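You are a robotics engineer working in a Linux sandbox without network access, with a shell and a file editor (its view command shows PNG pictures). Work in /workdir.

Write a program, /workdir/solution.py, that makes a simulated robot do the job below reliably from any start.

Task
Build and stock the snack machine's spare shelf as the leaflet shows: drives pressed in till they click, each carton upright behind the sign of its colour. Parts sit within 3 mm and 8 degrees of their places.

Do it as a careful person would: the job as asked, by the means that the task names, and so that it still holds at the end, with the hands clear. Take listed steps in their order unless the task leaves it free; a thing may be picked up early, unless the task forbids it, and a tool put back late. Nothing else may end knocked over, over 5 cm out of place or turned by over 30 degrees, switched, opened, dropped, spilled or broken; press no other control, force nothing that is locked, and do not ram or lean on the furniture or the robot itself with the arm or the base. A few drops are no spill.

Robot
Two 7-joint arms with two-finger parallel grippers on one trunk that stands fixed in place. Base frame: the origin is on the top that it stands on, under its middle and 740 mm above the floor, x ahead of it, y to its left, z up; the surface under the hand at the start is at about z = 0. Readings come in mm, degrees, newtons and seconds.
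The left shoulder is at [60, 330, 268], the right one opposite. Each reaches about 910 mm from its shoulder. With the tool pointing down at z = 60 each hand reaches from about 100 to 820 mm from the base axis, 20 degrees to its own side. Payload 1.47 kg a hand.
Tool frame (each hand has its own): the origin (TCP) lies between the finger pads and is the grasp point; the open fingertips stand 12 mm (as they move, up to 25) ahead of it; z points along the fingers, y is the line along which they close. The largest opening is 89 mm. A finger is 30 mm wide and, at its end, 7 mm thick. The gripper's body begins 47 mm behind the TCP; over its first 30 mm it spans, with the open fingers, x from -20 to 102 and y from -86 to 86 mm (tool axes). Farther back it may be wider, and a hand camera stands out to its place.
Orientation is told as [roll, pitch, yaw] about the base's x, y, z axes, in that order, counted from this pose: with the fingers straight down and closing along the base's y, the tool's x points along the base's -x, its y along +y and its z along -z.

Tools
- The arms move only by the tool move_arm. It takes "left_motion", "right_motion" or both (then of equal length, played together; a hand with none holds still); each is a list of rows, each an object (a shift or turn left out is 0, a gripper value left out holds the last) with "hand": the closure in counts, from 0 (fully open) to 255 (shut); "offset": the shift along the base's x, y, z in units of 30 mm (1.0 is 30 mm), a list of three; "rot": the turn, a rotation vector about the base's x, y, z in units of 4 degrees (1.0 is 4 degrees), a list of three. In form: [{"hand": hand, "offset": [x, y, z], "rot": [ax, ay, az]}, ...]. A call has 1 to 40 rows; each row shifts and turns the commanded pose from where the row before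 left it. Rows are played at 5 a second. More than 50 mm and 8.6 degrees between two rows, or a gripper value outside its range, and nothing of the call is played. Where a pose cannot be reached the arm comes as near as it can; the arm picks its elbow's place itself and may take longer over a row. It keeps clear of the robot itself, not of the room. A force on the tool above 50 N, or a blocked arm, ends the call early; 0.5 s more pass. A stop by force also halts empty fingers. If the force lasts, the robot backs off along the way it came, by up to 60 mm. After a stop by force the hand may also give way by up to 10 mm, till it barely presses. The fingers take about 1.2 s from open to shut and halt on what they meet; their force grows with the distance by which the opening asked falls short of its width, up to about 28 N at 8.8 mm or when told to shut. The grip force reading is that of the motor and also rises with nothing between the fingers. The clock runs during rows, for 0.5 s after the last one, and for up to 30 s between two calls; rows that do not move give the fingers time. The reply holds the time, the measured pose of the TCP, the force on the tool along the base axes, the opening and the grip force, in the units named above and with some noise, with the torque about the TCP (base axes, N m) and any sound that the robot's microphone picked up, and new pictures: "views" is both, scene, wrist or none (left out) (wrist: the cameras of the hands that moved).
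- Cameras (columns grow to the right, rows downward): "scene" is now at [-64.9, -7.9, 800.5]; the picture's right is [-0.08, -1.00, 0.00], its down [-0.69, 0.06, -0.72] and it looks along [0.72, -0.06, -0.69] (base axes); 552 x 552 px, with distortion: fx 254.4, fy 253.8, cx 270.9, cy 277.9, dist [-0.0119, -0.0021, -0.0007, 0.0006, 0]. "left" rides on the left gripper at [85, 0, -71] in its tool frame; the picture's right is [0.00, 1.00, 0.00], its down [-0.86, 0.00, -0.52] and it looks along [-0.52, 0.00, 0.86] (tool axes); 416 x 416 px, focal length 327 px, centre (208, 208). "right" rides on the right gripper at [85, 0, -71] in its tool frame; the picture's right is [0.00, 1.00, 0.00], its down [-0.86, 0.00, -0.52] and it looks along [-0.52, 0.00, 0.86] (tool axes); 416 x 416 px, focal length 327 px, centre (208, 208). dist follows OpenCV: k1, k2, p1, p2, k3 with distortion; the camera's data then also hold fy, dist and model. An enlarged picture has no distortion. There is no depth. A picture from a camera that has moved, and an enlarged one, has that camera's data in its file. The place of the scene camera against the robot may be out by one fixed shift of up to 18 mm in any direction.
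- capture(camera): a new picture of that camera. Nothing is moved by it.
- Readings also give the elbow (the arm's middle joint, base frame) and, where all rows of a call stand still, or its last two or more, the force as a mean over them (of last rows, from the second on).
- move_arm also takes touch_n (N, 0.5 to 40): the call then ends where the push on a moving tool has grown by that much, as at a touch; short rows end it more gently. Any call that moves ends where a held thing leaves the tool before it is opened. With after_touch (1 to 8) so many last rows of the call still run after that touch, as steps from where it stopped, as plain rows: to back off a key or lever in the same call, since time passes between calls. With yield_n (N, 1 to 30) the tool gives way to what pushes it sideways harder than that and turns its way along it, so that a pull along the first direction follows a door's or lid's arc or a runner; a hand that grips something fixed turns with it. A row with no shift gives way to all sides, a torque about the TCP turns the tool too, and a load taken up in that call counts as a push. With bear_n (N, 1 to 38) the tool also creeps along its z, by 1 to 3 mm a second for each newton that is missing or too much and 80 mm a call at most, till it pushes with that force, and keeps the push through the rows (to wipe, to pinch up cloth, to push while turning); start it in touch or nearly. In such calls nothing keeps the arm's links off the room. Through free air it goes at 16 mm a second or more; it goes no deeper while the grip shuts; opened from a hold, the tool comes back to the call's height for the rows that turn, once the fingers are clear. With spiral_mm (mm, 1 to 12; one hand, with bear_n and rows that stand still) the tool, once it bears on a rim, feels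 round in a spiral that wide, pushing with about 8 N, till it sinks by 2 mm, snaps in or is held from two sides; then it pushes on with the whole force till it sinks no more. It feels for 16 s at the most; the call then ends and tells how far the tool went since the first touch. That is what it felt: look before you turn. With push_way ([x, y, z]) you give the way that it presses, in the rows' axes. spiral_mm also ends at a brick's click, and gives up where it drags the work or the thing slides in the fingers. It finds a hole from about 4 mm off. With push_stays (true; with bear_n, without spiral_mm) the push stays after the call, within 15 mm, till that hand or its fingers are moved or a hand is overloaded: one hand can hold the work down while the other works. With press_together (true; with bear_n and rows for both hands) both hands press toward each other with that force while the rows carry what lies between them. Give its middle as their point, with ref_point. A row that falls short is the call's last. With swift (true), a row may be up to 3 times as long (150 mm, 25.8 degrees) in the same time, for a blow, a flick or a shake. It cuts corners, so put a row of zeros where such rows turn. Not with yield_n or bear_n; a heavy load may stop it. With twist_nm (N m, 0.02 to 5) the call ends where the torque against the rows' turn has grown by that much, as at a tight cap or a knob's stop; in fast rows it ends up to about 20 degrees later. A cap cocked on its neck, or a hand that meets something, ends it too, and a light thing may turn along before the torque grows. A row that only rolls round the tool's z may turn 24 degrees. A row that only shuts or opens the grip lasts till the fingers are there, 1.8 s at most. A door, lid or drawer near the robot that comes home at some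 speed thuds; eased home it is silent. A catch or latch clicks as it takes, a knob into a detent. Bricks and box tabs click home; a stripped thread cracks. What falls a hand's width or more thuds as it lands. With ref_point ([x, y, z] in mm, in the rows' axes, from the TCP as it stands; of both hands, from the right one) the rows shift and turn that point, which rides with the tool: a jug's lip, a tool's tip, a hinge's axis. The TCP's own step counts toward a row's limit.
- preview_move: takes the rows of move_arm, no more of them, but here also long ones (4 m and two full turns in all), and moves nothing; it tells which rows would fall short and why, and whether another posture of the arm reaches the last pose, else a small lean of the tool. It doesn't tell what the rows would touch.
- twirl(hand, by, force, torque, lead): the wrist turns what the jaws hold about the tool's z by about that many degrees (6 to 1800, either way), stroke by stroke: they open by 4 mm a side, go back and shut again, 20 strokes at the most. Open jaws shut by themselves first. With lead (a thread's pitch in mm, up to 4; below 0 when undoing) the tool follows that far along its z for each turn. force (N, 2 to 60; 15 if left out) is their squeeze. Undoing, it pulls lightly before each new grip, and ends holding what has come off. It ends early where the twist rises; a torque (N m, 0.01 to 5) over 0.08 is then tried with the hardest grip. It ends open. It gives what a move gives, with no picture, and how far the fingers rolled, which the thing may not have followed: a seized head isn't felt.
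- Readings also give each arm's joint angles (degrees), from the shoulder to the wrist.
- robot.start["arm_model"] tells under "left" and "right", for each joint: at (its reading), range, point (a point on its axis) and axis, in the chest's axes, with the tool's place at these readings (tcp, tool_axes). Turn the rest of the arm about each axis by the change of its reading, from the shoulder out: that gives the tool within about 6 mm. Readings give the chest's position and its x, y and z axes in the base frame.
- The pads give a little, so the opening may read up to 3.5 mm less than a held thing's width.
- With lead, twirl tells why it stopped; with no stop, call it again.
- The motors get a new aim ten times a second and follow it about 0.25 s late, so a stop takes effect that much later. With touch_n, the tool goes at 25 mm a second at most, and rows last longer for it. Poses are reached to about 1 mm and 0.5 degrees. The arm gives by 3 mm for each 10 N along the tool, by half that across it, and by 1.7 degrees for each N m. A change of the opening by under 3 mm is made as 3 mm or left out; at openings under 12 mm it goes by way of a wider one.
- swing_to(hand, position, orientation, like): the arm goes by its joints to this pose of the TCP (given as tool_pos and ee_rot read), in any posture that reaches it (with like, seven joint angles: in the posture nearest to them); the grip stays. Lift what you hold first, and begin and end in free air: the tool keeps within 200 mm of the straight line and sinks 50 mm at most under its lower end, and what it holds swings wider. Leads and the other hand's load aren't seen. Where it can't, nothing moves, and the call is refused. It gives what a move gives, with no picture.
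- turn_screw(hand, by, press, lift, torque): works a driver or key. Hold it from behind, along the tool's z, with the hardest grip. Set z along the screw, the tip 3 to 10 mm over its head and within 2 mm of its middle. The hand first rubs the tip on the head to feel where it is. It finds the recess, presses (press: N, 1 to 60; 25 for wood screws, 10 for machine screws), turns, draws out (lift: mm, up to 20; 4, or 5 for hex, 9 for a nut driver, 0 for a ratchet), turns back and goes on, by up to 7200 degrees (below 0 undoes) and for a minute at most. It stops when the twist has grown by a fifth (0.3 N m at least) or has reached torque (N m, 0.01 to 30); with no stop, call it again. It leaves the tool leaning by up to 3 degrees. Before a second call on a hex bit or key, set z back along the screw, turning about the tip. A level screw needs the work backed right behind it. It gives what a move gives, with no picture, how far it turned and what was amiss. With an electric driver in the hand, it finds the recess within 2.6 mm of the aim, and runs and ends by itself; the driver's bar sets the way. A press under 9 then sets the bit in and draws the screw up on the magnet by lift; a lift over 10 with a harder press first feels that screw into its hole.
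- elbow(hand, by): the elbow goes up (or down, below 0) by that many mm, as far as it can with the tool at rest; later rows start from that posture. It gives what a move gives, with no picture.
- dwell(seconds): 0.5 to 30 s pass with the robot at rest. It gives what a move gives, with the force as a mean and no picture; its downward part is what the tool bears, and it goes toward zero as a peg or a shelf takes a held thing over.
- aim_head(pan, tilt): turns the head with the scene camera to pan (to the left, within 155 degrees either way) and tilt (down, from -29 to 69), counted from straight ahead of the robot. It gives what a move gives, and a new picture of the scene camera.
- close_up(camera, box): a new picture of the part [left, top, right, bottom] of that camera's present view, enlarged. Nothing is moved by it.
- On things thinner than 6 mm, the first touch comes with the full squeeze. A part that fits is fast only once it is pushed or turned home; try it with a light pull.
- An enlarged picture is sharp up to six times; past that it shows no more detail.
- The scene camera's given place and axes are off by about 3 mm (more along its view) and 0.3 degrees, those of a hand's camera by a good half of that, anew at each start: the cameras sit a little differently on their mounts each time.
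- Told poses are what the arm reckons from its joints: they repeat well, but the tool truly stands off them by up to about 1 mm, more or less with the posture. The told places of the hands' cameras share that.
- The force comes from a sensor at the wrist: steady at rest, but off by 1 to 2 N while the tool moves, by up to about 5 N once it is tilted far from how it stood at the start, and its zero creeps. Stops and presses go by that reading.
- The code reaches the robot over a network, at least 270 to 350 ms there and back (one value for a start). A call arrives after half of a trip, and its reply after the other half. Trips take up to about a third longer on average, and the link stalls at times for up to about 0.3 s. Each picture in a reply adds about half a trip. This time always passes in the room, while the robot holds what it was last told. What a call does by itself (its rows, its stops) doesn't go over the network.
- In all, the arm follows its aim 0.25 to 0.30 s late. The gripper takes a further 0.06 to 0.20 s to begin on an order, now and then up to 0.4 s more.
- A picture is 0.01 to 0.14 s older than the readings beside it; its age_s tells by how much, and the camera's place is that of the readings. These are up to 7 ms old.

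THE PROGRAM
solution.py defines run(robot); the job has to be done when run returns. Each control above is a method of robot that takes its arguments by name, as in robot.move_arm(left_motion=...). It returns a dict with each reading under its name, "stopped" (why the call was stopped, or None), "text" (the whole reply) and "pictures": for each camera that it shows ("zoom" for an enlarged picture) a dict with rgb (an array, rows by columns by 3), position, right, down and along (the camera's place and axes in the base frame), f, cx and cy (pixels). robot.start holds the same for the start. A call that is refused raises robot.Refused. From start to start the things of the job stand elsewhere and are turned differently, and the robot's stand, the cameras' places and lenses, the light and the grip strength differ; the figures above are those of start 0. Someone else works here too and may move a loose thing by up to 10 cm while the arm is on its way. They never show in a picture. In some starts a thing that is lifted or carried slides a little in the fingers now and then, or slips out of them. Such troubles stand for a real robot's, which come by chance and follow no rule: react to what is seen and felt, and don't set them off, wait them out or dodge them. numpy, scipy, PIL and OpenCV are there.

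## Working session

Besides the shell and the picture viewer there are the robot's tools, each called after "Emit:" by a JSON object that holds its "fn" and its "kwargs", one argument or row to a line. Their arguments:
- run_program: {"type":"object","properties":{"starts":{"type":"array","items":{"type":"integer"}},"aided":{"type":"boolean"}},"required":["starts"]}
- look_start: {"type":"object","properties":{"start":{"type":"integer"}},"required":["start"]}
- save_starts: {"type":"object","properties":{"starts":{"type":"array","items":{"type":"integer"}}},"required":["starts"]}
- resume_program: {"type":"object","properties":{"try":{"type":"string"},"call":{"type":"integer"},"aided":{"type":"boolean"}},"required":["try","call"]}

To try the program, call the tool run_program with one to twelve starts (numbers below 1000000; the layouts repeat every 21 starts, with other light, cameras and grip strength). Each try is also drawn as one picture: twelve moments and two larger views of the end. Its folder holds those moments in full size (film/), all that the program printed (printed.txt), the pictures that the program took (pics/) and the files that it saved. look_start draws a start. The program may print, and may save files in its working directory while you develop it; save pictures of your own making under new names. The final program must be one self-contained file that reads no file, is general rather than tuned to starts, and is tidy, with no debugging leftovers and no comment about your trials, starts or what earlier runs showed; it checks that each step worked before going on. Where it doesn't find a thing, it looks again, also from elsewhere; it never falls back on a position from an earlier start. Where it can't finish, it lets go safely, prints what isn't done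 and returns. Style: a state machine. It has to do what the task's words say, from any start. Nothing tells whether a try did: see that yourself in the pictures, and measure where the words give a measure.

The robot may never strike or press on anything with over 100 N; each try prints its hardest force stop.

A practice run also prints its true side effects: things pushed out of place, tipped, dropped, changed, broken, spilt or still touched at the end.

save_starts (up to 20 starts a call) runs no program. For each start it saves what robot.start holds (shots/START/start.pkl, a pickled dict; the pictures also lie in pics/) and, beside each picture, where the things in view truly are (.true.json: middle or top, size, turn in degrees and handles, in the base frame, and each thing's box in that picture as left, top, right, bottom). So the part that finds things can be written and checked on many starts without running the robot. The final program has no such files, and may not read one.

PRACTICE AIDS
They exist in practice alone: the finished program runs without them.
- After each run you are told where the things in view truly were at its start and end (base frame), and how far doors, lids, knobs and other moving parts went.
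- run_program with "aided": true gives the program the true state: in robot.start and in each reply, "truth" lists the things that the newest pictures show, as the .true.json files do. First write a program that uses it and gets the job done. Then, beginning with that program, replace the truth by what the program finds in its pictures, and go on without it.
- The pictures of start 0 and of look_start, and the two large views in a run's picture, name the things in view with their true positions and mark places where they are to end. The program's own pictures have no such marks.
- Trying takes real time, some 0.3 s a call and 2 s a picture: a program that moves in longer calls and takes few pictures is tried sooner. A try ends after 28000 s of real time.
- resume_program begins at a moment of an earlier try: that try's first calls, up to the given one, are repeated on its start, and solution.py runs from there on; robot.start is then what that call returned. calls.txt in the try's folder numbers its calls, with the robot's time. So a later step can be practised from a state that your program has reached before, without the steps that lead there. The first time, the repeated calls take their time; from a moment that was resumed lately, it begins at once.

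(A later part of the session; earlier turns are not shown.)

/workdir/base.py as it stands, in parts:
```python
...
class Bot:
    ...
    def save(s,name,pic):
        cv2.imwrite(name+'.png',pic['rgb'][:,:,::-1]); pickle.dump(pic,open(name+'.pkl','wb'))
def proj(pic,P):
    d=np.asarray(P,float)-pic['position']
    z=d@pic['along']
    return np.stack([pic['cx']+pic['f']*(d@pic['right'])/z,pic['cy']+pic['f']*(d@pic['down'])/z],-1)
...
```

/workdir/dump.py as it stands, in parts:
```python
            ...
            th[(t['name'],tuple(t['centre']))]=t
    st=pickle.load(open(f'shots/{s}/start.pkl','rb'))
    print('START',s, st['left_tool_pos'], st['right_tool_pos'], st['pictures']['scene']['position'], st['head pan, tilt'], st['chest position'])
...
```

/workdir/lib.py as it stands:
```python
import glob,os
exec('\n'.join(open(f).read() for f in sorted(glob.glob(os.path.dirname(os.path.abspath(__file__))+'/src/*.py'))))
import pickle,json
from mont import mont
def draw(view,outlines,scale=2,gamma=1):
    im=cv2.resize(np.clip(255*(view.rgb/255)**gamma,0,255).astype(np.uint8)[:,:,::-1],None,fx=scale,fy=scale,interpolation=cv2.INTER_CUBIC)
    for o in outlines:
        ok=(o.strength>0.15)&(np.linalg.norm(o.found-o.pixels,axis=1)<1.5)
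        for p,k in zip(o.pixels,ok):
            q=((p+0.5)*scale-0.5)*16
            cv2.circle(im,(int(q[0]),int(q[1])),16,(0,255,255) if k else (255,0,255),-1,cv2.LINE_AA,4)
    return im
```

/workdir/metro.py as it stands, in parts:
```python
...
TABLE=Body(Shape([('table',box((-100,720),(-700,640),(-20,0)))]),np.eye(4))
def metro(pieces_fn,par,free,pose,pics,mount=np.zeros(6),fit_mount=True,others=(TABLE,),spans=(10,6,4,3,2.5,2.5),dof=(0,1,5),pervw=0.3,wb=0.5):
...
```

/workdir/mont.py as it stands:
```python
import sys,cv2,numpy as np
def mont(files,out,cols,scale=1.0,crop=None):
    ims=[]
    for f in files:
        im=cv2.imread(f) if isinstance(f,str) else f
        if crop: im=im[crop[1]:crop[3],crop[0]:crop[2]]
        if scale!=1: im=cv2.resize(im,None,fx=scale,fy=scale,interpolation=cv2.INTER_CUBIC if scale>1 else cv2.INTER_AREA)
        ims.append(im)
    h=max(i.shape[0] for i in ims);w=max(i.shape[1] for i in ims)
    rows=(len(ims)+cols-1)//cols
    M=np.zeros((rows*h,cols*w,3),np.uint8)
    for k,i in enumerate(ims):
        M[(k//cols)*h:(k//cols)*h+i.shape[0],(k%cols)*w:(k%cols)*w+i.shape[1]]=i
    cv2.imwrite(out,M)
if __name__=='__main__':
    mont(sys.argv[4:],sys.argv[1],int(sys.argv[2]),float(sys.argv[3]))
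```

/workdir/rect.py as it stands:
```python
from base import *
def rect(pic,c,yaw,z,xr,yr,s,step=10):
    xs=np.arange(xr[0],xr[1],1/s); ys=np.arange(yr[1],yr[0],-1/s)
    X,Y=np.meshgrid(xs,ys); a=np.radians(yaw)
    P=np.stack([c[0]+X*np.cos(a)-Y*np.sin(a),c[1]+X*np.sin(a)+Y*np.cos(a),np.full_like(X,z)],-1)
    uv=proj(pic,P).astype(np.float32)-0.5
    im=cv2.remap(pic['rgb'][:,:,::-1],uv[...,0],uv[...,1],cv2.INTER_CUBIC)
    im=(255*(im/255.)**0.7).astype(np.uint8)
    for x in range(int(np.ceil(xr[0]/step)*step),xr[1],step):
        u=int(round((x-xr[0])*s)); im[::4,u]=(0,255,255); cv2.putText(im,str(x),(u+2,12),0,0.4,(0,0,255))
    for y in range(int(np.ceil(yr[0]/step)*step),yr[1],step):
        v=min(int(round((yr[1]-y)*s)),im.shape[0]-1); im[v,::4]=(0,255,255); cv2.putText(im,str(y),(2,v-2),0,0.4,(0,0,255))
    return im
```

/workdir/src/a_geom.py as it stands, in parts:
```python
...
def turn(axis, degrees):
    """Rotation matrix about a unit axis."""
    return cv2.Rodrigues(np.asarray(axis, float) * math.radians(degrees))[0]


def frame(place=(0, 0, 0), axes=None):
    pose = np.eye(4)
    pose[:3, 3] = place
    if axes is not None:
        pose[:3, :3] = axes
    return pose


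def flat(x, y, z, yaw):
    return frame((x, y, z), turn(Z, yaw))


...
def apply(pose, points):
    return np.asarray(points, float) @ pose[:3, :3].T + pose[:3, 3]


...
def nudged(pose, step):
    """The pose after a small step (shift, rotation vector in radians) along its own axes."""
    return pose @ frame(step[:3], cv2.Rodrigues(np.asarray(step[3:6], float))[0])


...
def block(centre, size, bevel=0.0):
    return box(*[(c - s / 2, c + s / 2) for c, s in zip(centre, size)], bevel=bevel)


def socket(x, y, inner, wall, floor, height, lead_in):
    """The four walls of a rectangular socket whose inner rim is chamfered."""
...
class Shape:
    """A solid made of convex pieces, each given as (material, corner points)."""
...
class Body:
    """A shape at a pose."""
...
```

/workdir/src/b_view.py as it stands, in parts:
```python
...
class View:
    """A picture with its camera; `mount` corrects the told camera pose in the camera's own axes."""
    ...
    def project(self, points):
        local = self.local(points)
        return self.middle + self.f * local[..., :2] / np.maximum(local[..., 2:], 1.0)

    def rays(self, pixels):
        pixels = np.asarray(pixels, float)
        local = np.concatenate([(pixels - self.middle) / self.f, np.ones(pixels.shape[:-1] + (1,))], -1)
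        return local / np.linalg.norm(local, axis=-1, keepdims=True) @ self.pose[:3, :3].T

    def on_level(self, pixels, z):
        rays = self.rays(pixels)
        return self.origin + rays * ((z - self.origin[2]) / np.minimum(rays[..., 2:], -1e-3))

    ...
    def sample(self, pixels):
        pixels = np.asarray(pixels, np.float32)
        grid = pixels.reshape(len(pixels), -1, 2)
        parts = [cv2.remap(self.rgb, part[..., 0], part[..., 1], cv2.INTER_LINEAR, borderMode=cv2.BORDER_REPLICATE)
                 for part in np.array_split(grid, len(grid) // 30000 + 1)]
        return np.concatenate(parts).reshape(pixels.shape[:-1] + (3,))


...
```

```bash
cd /workdir; python3 -c "
from rect import *
from mont import mont
L=lambda n,r='006':pickle.load(open(f'runs/{r}_start0/{n}.pkl','rb'))
def toolrect(n,plane,off,ur,vr,s=3):
    pic=L(n); p,R=pic['other']
    us=np.arange(ur[0],ur[1],1/s); vs=np.arange(vr[0],vr[1],1/s); U,V=np.meshgrid(us,vs)
    Q=np.stack([np.full_like(U,off),U,V],-1) if plane=='yz' else np.stack([U,np.full_like(U,off),V],-1)
    uv=proj(pic,Q@R.T+p).astype(np.float32)-0.5
    im=cv2.remap(pic['rgb'][:,:,::-1],uv[...,0],uv[...,1],cv2.INTER_CUBIC); im=(255*(im/255.)**0.55).astype(np.uint8)
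    for x in range(ur[0],ur[1],20):
        u=int((x-ur[0])*s); im[::4,u]=(0,255,255); cv2.putText(im,str(x),(u+2,12),0,0.4,(0,0,255))
    for y in range(vr[0],vr[1],20):
        v=int((y-vr[0])*s); im[v,::4]=(0,255,255); cv2.putText(im,str(y),(2,v+12),0,0.4,(0,0,255))
    return im
mont([toolrect(f'g1_{c}','yz',-15,(-100,100),(-140,40)) for c in (0,85,170,255)]+[toolrect(f'g0_255','xz',10,(-60,140),(-140,40)),toolrect(f'g0_85','xz',35,(-60,140),(-140,40))],'v/a.png',3)
d='runs/006_start0/'
mont([d+f'own_{c}.png' for c in (0,80,160,220,245)]+[d+f't{k}{z}.png' for k,z in ((0,''),(2,''),(2,'_z0'),(4,'_z1'),(4,'_z2'))],'v/b.png',5,0.9)
"
```

```text
(no output)
```

View /workdir/v/a.png

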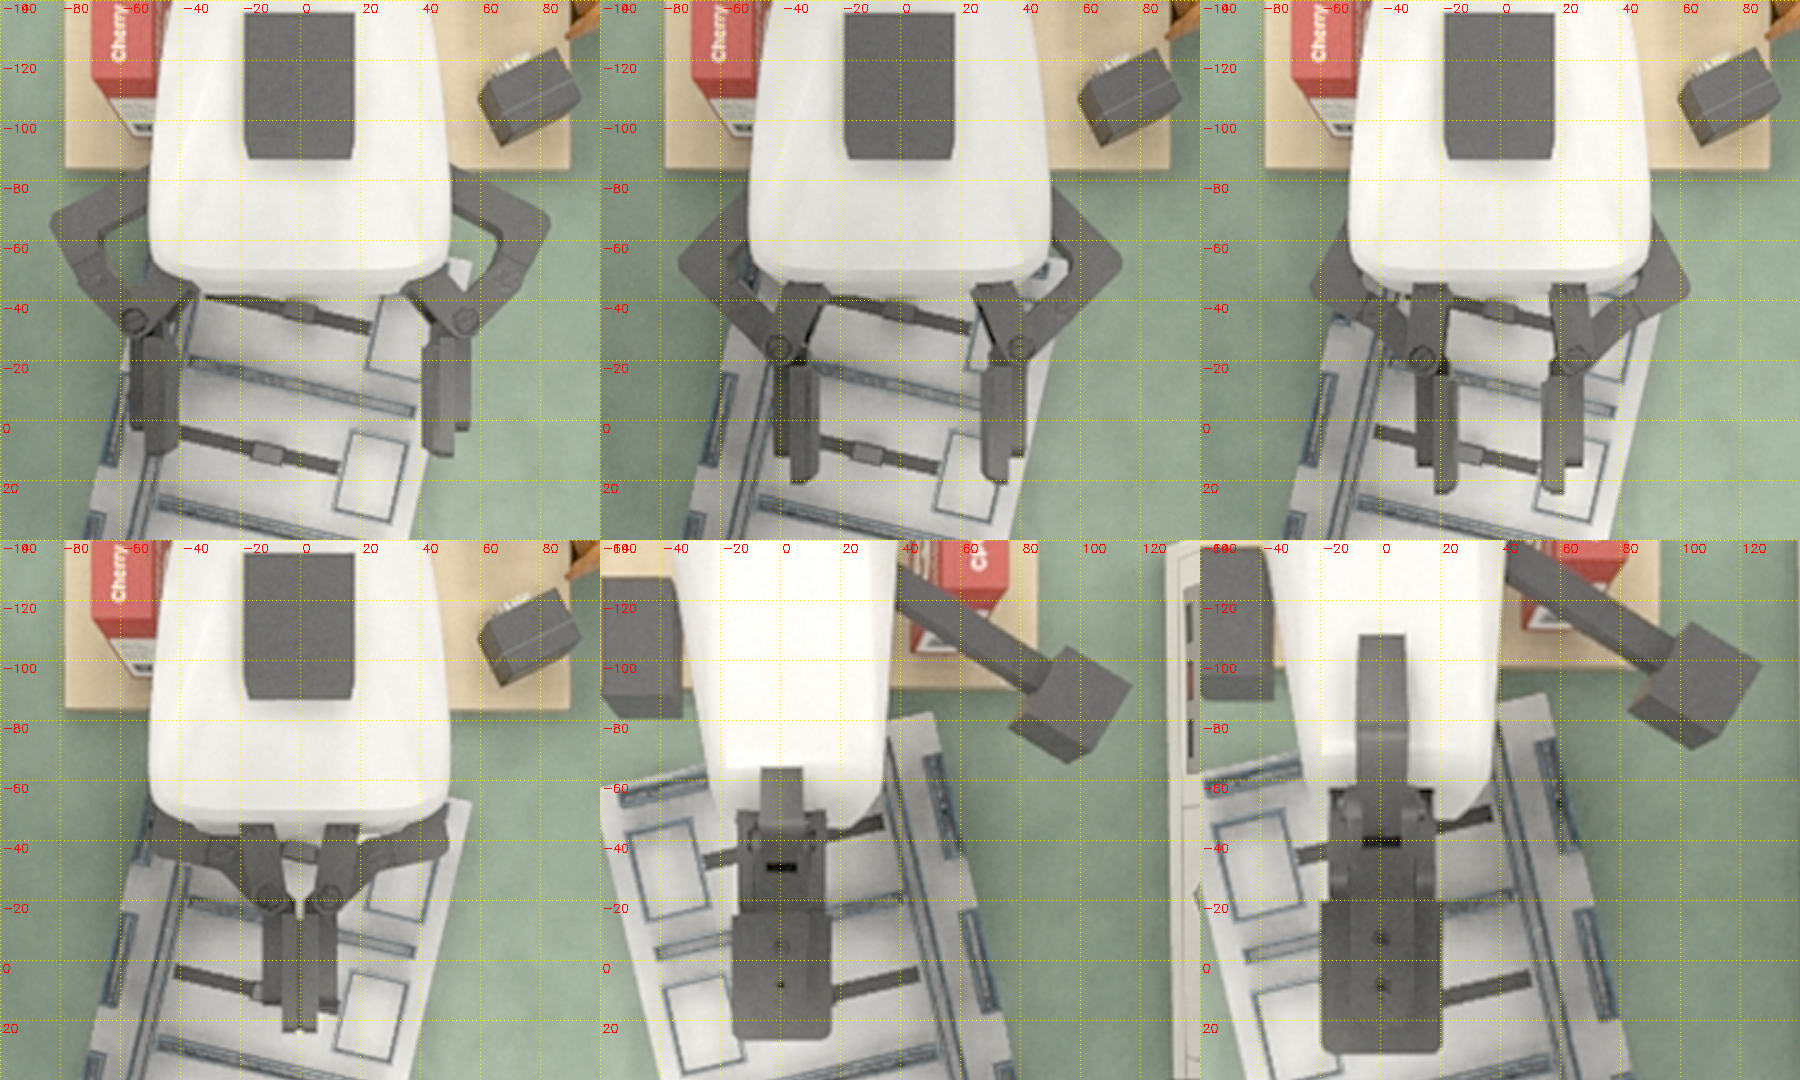

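View /workdir/v/b.png

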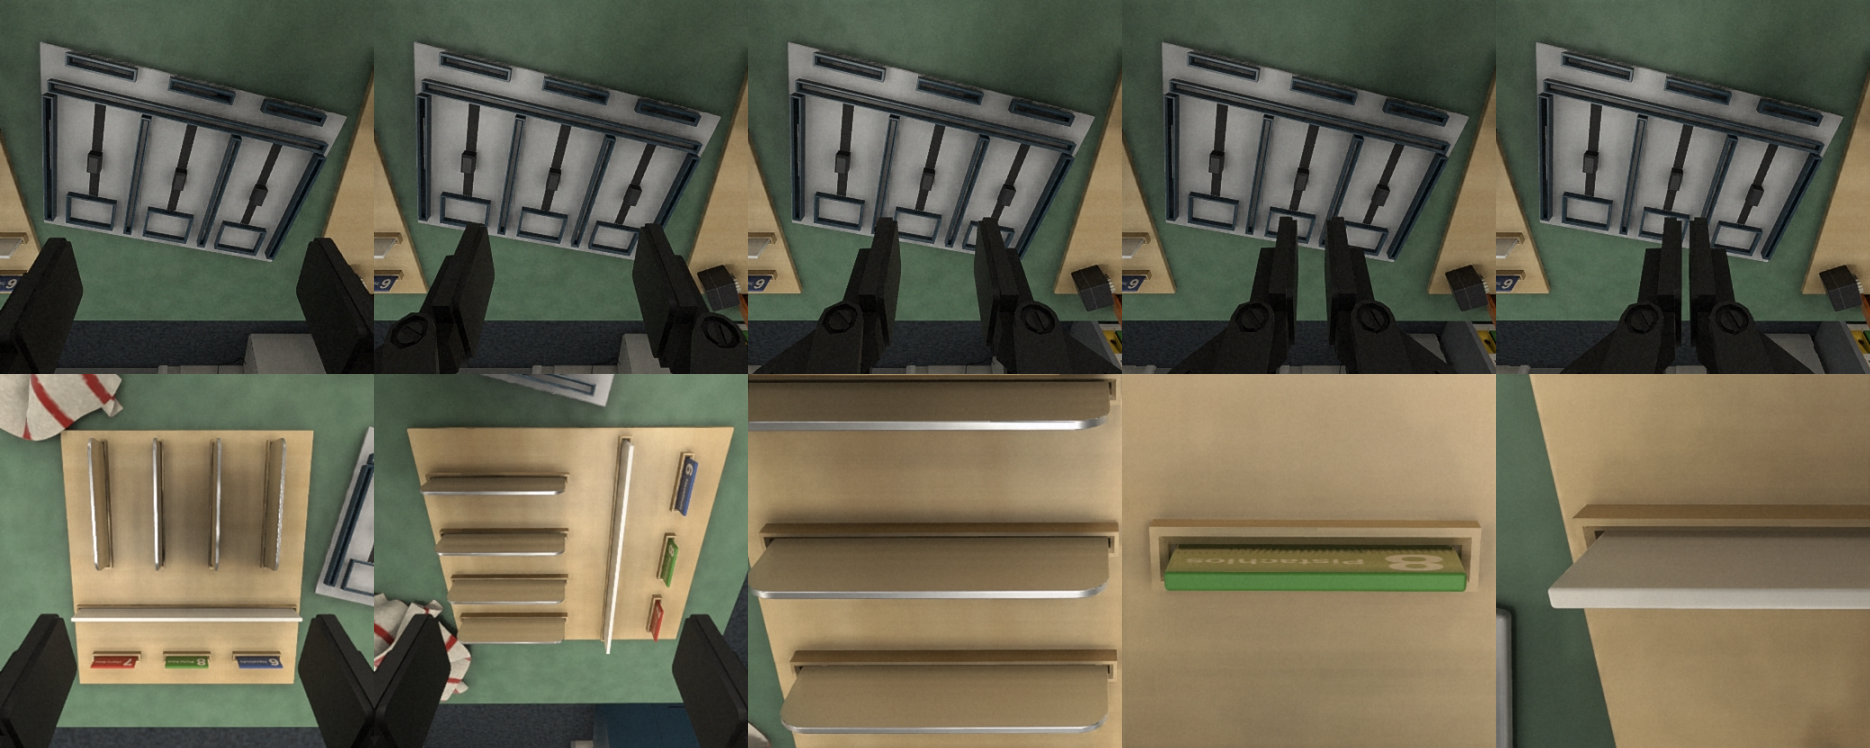

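```bash
cd /workdir; cat > m3.py <<'E'
from metro import *
TRAY=Body(Shape([('wood',box((330,630),(100,370),(0,8)))]),np.eye(4))
mount=np.array([-1.05,-.6,-3.8,0,-.0008,-.0006])
def pusher(p):
    f=-20+p['pt']
    return [('orange',box((-p['pw']/2,p['pw']/2),(-20,f),(p['p0'],p['ph']),p['bv'])),('orange',box((-p['fw']/2,p['fw']/2),(f,p['f1']),(0,p['fh']))),
      ('orange',np.array([(x,y,z) for x in(-p['rt']/2,p['rt']/2) for y,z in((f,p['fh']),(p['r1'],p['fh']),(f,p['rh']))]))]
par=dict(pt=4,pw=56,p0=0,ph=62,bv=1,fw=20,f1=20,fh=16,rt=3,r1=16,rh=44)
pics=[L(f'p{k}_z0') for k in range(5)]
_,_,_,a=metro(pusher,par,['pt','pw','p0','ph','bv','fw','f1','fh'],flat(467,249,8,143),pics,mount,False,(TABLE,TRAY))
def drive(p):
    g=[(p['gr']*np.cos(t)+p['gx'],p['gr']*np.sin(t)+p['gy'],z) for t in np.arange(12)*np.pi/6 for z in (p['h'],p['gh'])]
    return [('black',box((-p['w']/2,p['w']/2),(-p['d']/2,p['d']/2),(0,p['h']),p['bv'])),('gear',np.array(g))]
par=dict(w=44,d=30,h=34,bv=1,gr=11,gh=39,gx=0,gy=0)
pics=[L(f'p{k}_z1') for k in (0,3,4,2)]
_,_,_,b=metro(drive,par,list(par),flat(590,235,8,90),pics,mount,False,(TABLE,TRAY))
def carton(p): return [('green',box((-p['w']/2,p['w']/2),(-p['d']/2,p['d']/2),(0,p['h'])))]
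par=dict(w=66,d=30,h=95)
C=lambda c,y:Body(Shape([(c,box((-33,33),(-15,15),(0,95)))]),flat(395,y,8,90))
_,_,_,c=metro(carton,par,list(par),flat(395,235,8,90),[L(f'p{k}_z2') for k in range(5)],mount,False,(TABLE,TRAY,C('red',150),C('blue',320)))
def rt(p):
    P=[('wood',box((p['x0'],p['x1']),(p['y0'],p['y1']),(0,8))),('white',block((540+p['gx'],-375+p['gy'],8+p['gh']/2),(p['gt'],p['gl'],p['gh'])))]
    for c,y in(('red',-460),('green',-375),('blue',-290)): P.append((c,block((600+p['sx'],y+p['sy'],8+p['sh']/2),(p['st'],p['sl'],p['sh']))))
    for y in(-460,-375,-290): P+=[('wood',w) for w in socket(600,y,(5,52),2.5,8,8,0.01)]
    P+=[('wood',w) for w in socket(540,-375,(6,252),2.5,8,8,0.01)]
    return P
par=dict(x0=340,x1=630,y0=-510,y1=-240,gx=0,gy=0,gh=34,gt=3.6,gl=250,sx=0,sy=0,sh=28,st=3,sl=50)
pics=[L(f't{k}{z}','006') for k in range(5) for z in ('','_z1','_z2')]
_,_,m,d=metro(rt,par,list(par),np.eye(4),pics,dof=(),spans=(12,8,5,3,3,2))
np.save('mount0r.npy',m)
mont(a[2:]+b[:2]+c[3:4]+[d[0],d[6],d[13]],'v/a.png',3,0.8)
E
python3 m3.py
```

```text
10 1154 0.44
6 1164 0.276
4 1156 0.225
3 1154 0.206
2.5 1155 0.193
2.5 1155 0.193
{'pt': 4.61, 'pw': 55.84, 'p0': 0.4, 'ph': 62.33, 'bv': 1.06, 'fw': 23.21, 'f1': 20.0, 'fh': 17.36}
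pose [467.21 250.38   8.  ] 143.52 mount [-1.05 -0.6  -3.8 ] [ 0.   -0.05 -0.03]
[[-0.21, 0.13, -0.05], [-0.27, -0.0, -0.01], [0.12, -0.08, 0.02], [0.13, -0.06, -0.08], [0.23, 0.02, -0.02]]
10 1379 0.408
6 1396 0.21
4 1398 0.185
3 1401 0.167
2.5 1400 0.155
2.5 1400 0.154
{'w': 43.92, 'd': 29.76, 'h': 34.01, 'bv': 1.19, 'gr': 11.74, 'gh': 39.02, 'gx': -0.04, 'gy': -0.06}
pose [591.16 235.97   8.  ] 90.04 mount [-1.05 -0.6  -3.8 ] [ 0.   -0.05 -0.03]
[[-0.21, 0.25, -0.13], [0.06, -0.12, -0.08], [0.17, -0.03, 0.06], [-0.02, -0.1, -0.06]]
10 1090 0.316
6 1083 0.298
4 1084 0.287
3 1083 0.271
2.5 1082 0.227
2.5 1082 0.225
{'w': 65.68, 'd': 29.28, 'h': 94.96}
pose [395.2  235.82   8.  ] 90.09 mount [-1.05 -0.6  -3.8 ] [ 0.   -0.05 -0.03]
[[-0.12, -0.0, -0.04], [-0.26, 0.02, 0.01], [-0.05, -0.02, -0.04], [0.23, 0.02, -0.1], [0.2, -0.02, -0.04]]
12 4817 0.277
8 4206 0.13
5 3931 0.097
3 4051 0.118
3 4061 0.12
2 4064 0.107
{'x0': 341.48, 'x1': 636.57, 'y0': -507.88, 'y1': -242.05, 'gx': -2.01, 'gy': 0.33, 'gh': 34.97, 'gt': 3.83, 'gl': 244.96, 'sx': -2.95, 'sy': 0.25, 'sh': 28.55, 'st': 3.19, 'sl': 48.62}
pose [0. 0. 0.] 0.0 mount [-0.01  1.31  5.33] [ 0.15 -0.02 -0.12]
[[-0.3, 0.03, -0.11], [0.1, -0.13, 0.06], [0.01, -0.06, 0.03], [0.18, 0.09, 0.06], [-0.22, 0.08, 0.08]]
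```

View /workdir/v/a.png

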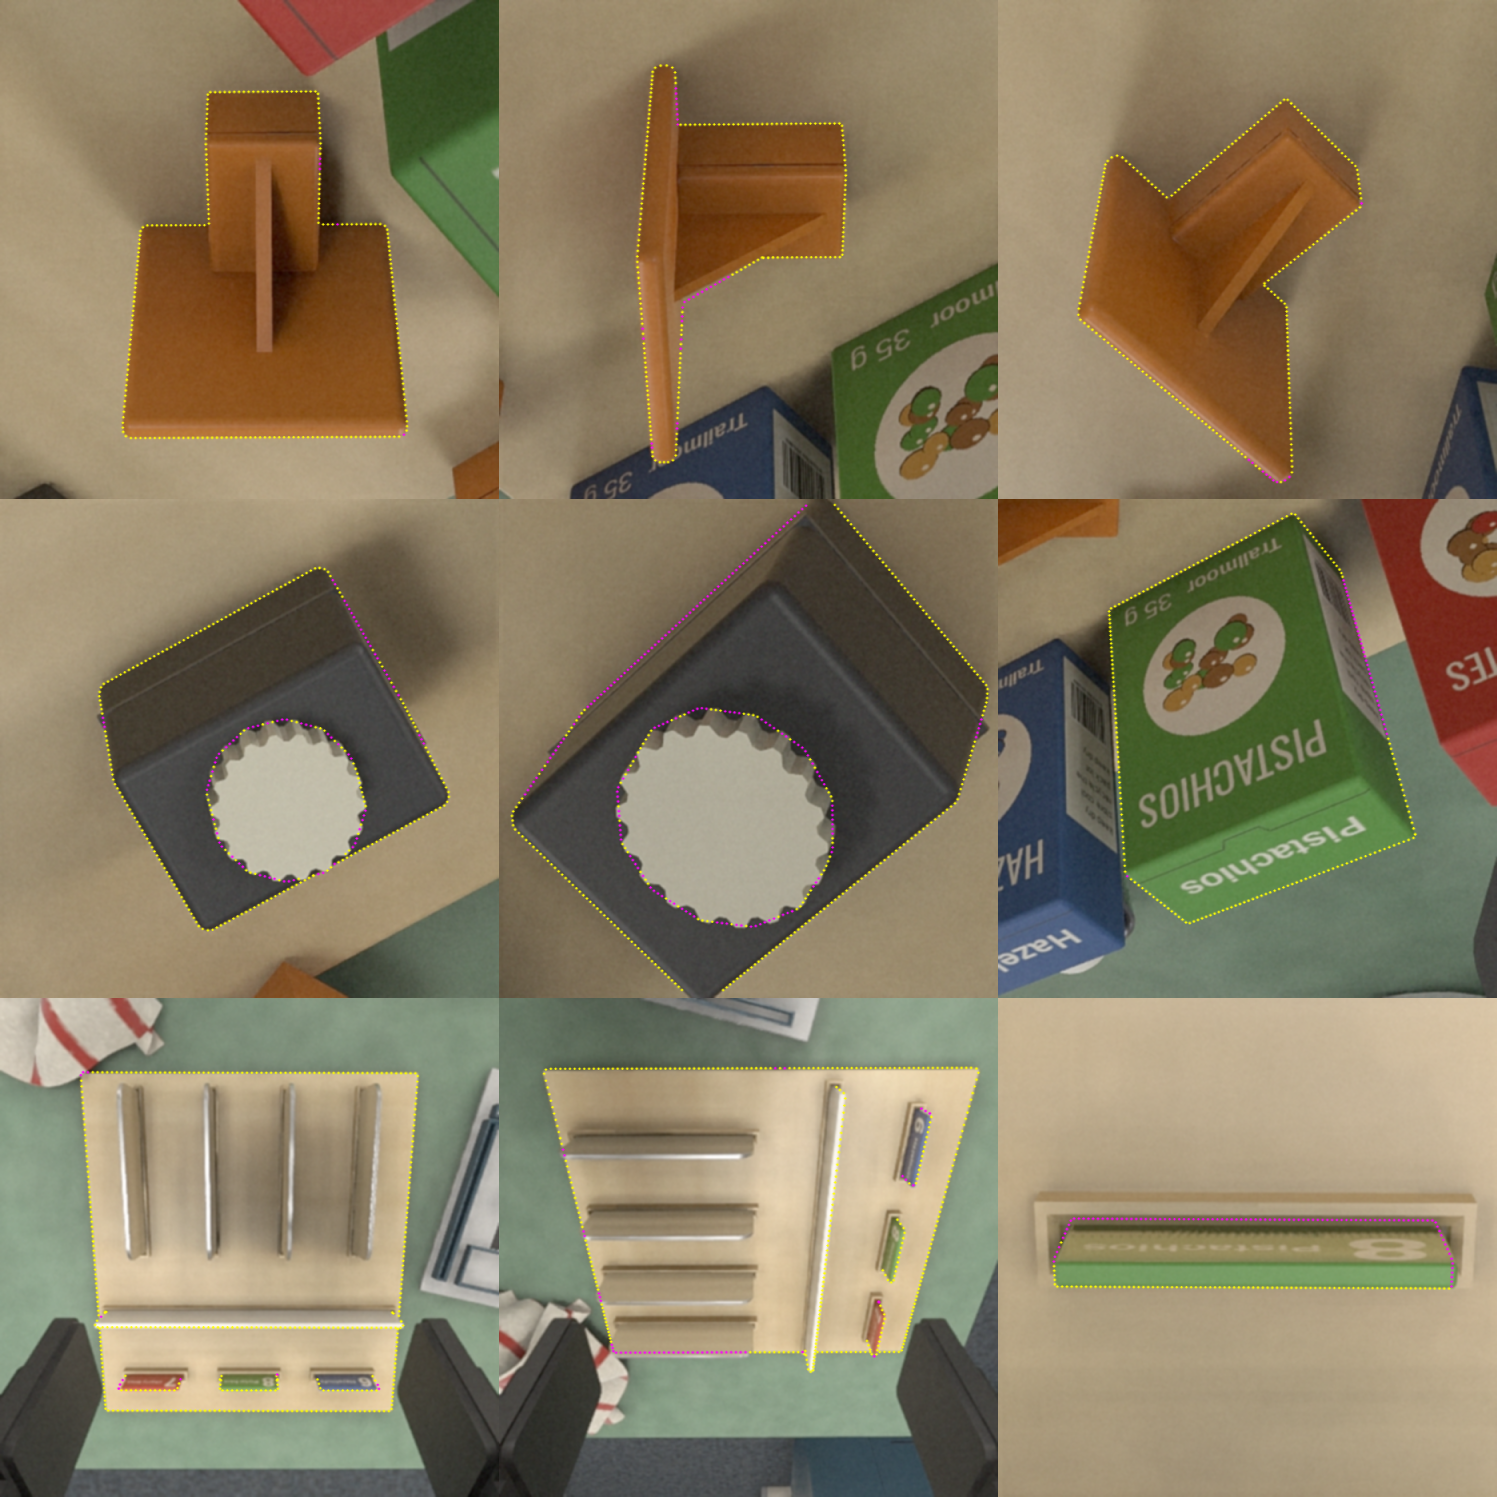

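```bash
cd /workdir; cat > m4.py <<'E'
from metro import *
def rt(p):
    P=[('wood',box((p['x0'],p['x1']),(p['y0'],p['y1']),(0,8))),('white',block((540+p['gx'],-375+p['gy'],8+p['gh']/2),(p['gt'],p['gl'],p['gh'])))]
    for c,y in(('red',-460),('green',-375),('blue',-290)): P.append((c,block((600+p['sx'],y+p['sy'],8+p['sh']/2),(p['st'],p['sl'],p['sh']))))
    for y in(-460,-375,-290): P+=[('rim',w) for w in socket(600,y,(p['a'],p['b']),p['w'],8,p['h'],0.01)]
    P+=[('rim',w) for w in socket(540,-375,(6,252),2.5,8,8,0.01)]
    return [(m if m!='rim' else 'wood',c) for m,c in P]
par=dict(x0=340,x1=640,y0=-510,y1=-240,gx=0,gy=0,gh=34,gt=3.6,gl=250,sx=0,sy=0,sh=28,st=3,sl=50,a=6,b=53,w=2,h=8)
pics=[L(f't{k}{z}','006') for k in range(5) for z in ('','_z1','_z2')]
_,_,m,d=metro(rt,par,['x0','x1','y0','y1','gy','sy','gt','st'],np.eye(4),pics,dof=(),spans=(12,8,5,3,3,2))
np.save('mount0r.npy',m)
M=nudged(np.eye(4),m)
def vr(n,axis,off,ur,vr_,s):
    v=View(L(n,'006'),M); us=np.arange(*ur,1/s); vs=np.arange(vr_[1],vr_[0],-1/s); U,V=np.meshgrid(us,vs); O=np.full_like(U,off)
    Q=np.stack({'y':[U,O,V],'x':[O,U,V],'z':[U,V,O]}[axis],-1)
    im=v.sample(v.project(Q)).astype(np.uint8)[:,:,::-1].copy()
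    for x in range(ur[0],ur[1],10):
        u=int((x-ur[0])*s); im[::4,u]=(0,0,255); cv2.putText(im,str(x),(u+2,12),0,0.4,(0,0,0))
    for y in range(vr_[0]+10,vr_[1],10):
        w=int((vr_[1]-y)*s); im[w,::4]=(0,0,255); cv2.putText(im,str(y),(2,w-2),0,0.4,(0,0,0))
    return im
ims=[vr('t2_z0','y',-343.5,(340,500),(0,70),5),vr('t1_z0','y',-343.5,(340,500),(0,70),5),vr('t4_z1','z',16,(560,640),(-410,-340),6),vr('t0_z0','z',16,(340,500),(-380,-310),5)]
mont(ims,'v/a.png',2)
mount=np.array([-1.05,-.6,-3.8,0,-.0008,-.0006])
def J(r,n):
    p={k:(np.array(v) if isinstance(v,list) else v) for k,v in json.load(open(f'runs/{r}_start0/pics/{n}.json')).items()}; p['rgb']=cv2.imread(f'runs/{r}_start0/pics/{n}.png')[:,:,::-1]; return p
def lt(p): return [('wood',box((p['x0'],p['x1']),(p['y0'],p['y1']),(0,8)))]
metro(lt,dict(x0=340,x1=620,y0=100,y1=370),['x0','x1','y0','y1'],np.eye(4),[L('tray','004'),L('p0'),L('p1'),L('p3'),L('p4')],mount,False,dof=(),spans=(15,10,5,3))
def lf(p):
    T=frame((p['x'],p['y'],p['z']),turn(Z,p['yaw'])@turn(Y,-p['lean']))
    return [('paper',apply(T,box((-3,0),(-p['w']/2,p['w']/2),(0,p['h']))))]
a=View(L('leaf','004'),nudged(np.eye(4),mount)); b=View(J('003','008_left'),nudged(np.eye(4),mount))
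def tri(*obs):
    A=np.zeros((3,3));c=np.zeros(3)
    for v,px in obs:
        d=v.rays(np.array(px,float)); Q=np.eye(3)-np.outer(d,d); A+=Q;c+=Q@v.origin
    return np.linalg.solve(A,c).round(1)
s=View(J('003','002_zoom'))
print(a.on_level([[59,58],[415,60]],0), b.on_level([[71,159],[397,160]],0),s.on_level([[135,246],[394,246]],0))
print(tri((a,(59,58)),(b,(71,159))), tri((a,(82,291)),(s,(90,268))))
E
python3 m4.py
```

```text
12 4784 0.207
8 4779 0.184
5 4782 0.164
3 4785 0.149
3 4790 0.152
2 4789 0.121
{'x0': 339.15, 'x1': 639.69, 'y0': -510.17, 'y1': -239.8, 'gy': 0.32, 'sy': -0.19, 'gt': 3.78, 'st': 2.98}
pose [0. 0. 0.] 0.0 mount [ 0.53 -1.   -0.74] [-0.18 -0.1   0.06]
[[-0.06, -0.05, -0.08], [0.26, -0.33, 0.04], [0.26, -0.06, 0.13], [0.35, 0.04, -0.03], [0.18, 0.38, 0.02]]
15 1262 0.047
10 1261 0.037
5 1260 0.027
3 1262 0.021
{'x0': 340.8, 'x1': 622.38, 'y0': 100.56, 'y1': 370.98}
pose [0. 0. 0.] 0.0 mount [-1.05 -0.6  -3.8 ] [ 0.   -0.05 -0.03]
[[-0.0, -0.02, 0.02], [0.0, -0.0, 0.0], [-0.01, -0.05, 0.01], [0.0, 0.02, -0.0], [0.0, 0.04, -0.0]]
[[ 261.41699893  180.59483086    0.        ]
 [ 255.79480609 -250.22241201    0.        ]] [[ 263.38499947  180.20803263    0.        ]
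 [ 261.6027364  -249.18229465    0.        ]] [[ 273.74854666  217.84695038    0.        ]
 [ 273.32328821 -208.99971927    0.        ]]
[271.9 174.9   9.3] [118.6 181.7 267.6]
```

View /workdir/v/a.png

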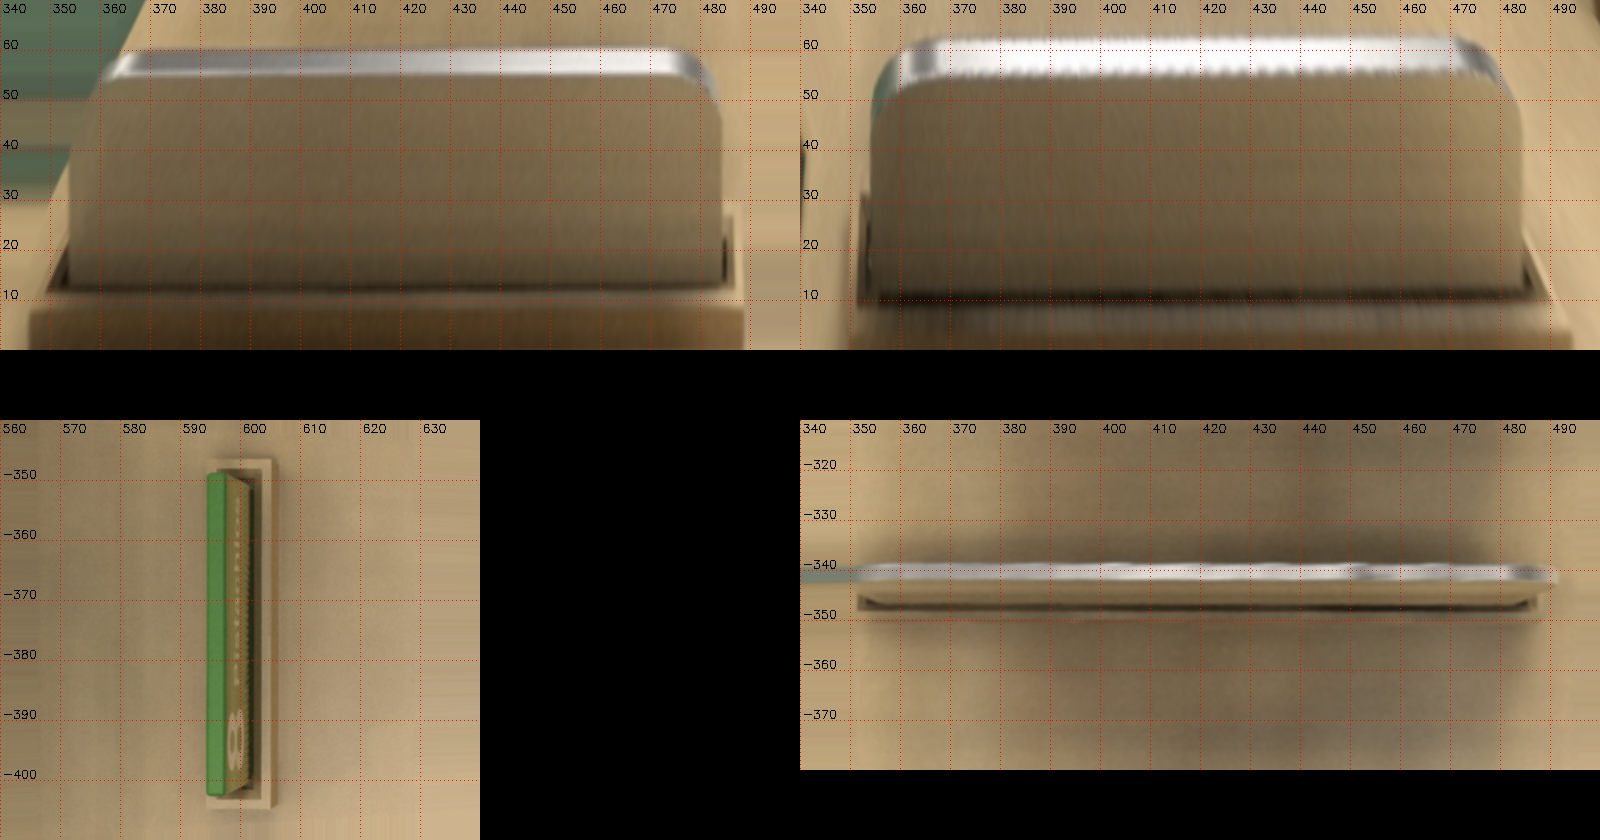

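```bash
cd /workdir; cat > t1.py <<'E'
from lib import *
ims=[]
for s in range(20):
    p=pickle.load(open(f'shots/{s}/start.pkl','rb'))['pictures']['scene']; v=View(p)
    X_,Y_=np.meshgrid(np.arange(780,-20,-3.2),np.arange(760,-700,-3.2),indexing='ij')
    im=v.sample(v.project(np.stack([X_,Y_,0*X_],-1))).astype(np.uint8)[:,:,::-1].copy()
    cv2.putText(im,str(s),(5,20),0,0.7,(0,0,255),2); ims.append(im)
mont(ims,'v/a.png',4)
E
python3 t1.py
```

```text
(no output)
```

View /workdir/v/a.png

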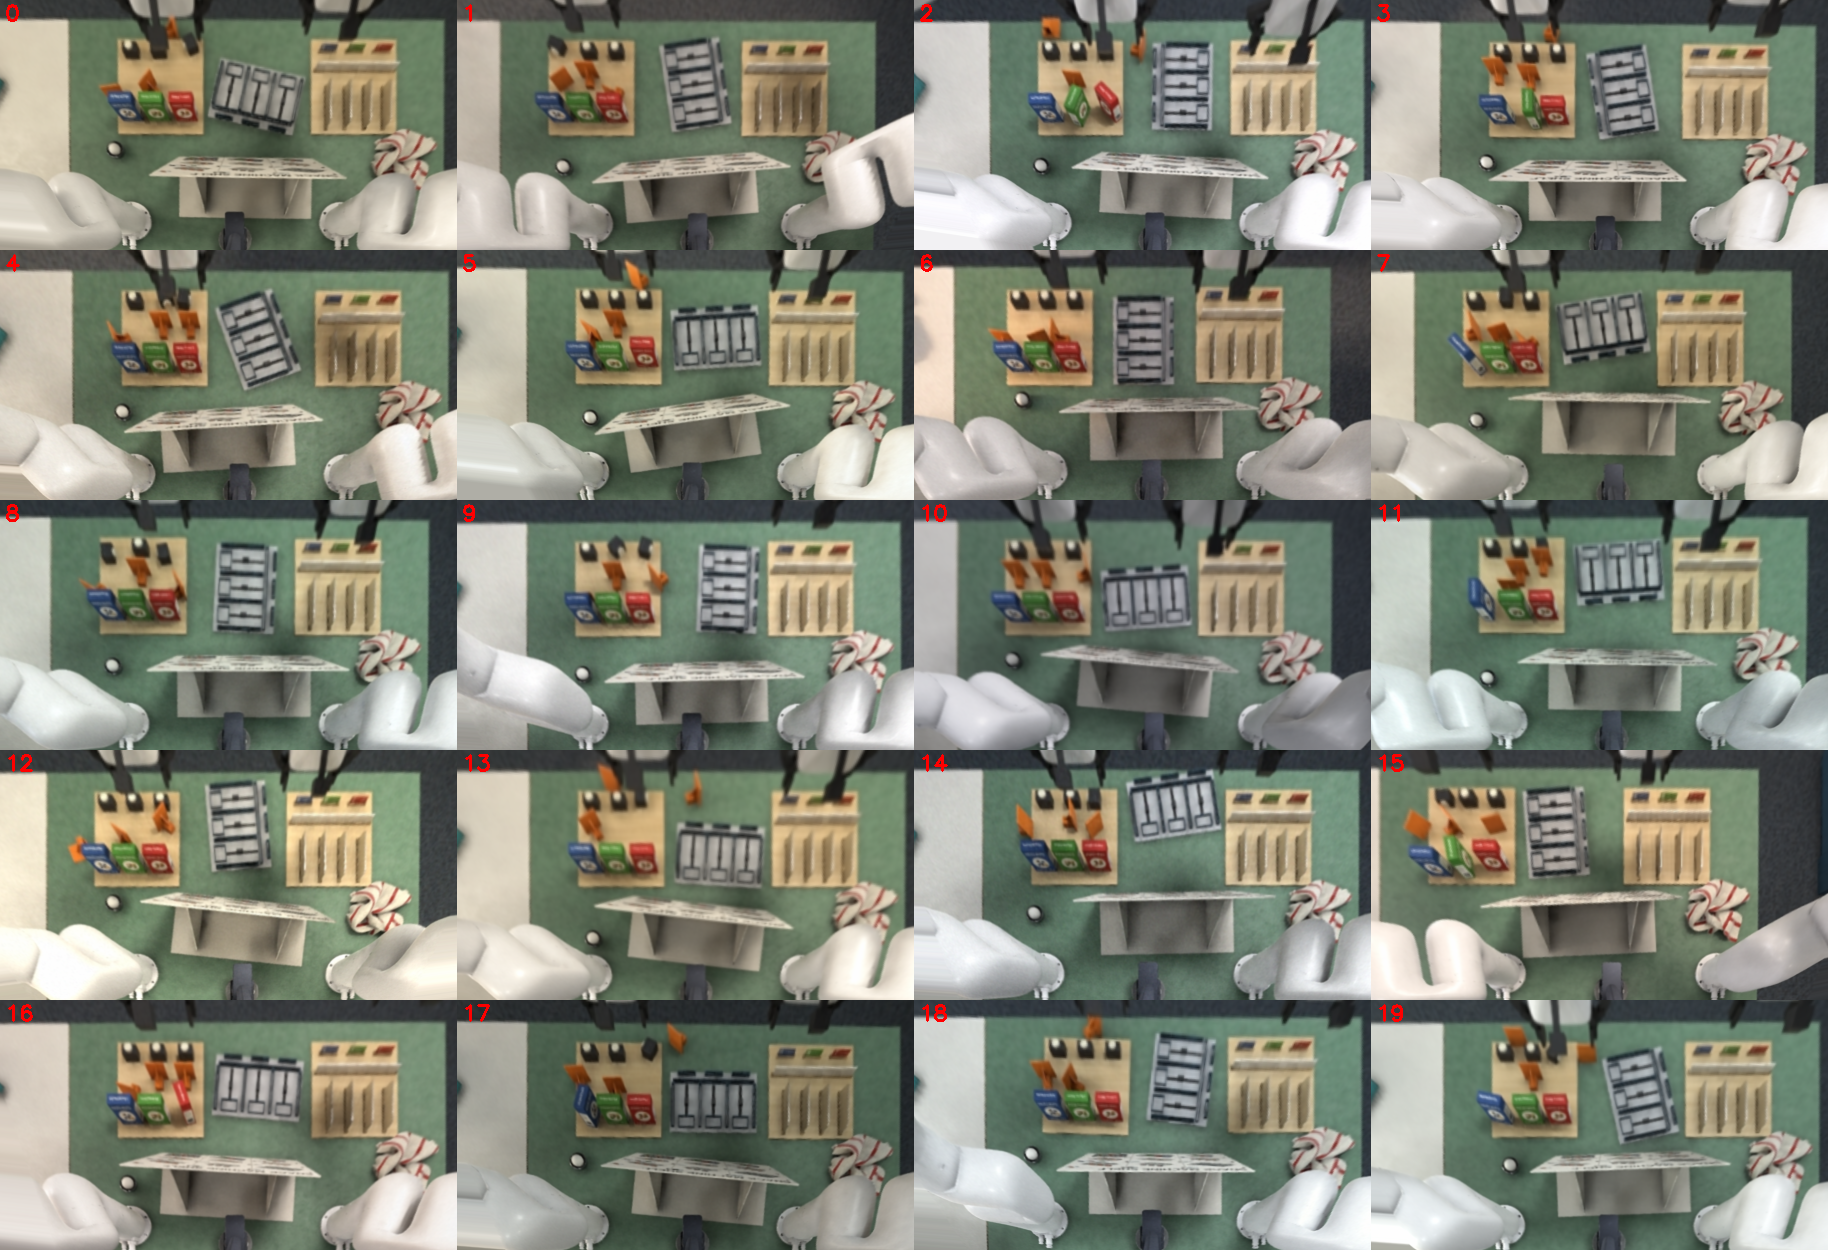

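```bash
cd /workdir; cat > t1.py <<'E'
from lib import *
from scipy.optimize import minimize
im=cv2.rotate(cv2.imread('runs/004_start0/leaf00.png'),cv2.ROTATE_180)
g=cv2.GaussianBlur(cv2.cvtColor(im,cv2.COLOR_BGR2GRAY).astype(np.float32),(0,0),0.7)
c=(np.array([[1008,1176],[1348,1176],[1367,1427],[1015,1426]],float)-[998,998])/1.2
D=np.array([[-137.6,95],[137.6,95],[137.6,-95],[-137.6,-95]])
s=6
H=cv2.getPerspectiveTransform(np.float32(c),np.float32([( (x+150)*s,(105-y)*s) for x,y in D]))
o=cv2.warpPerspective(im,H,(300*s,210*s),flags=cv2.INTER_CUBIC); o=(255*(o/255.)**0.6).astype(np.uint8)
for y in range(-100,101,10):
    o[(105-y)*s,::6]=(0,255,255); cv2.putText(o,str(y),(2,(105-y)*s),0,0.5,(0,0,255))
for x in range(-140,141,20):
    o[::6,(x+150)*s]=(0,255,255); cv2.putText(o,str(x),((x+150)*s,15),0,0.5,(0,0,255))
cv2.imwrite('v/a.png',o[:,:1250])
E
python3 t1.py
```

```text
(no output)
```

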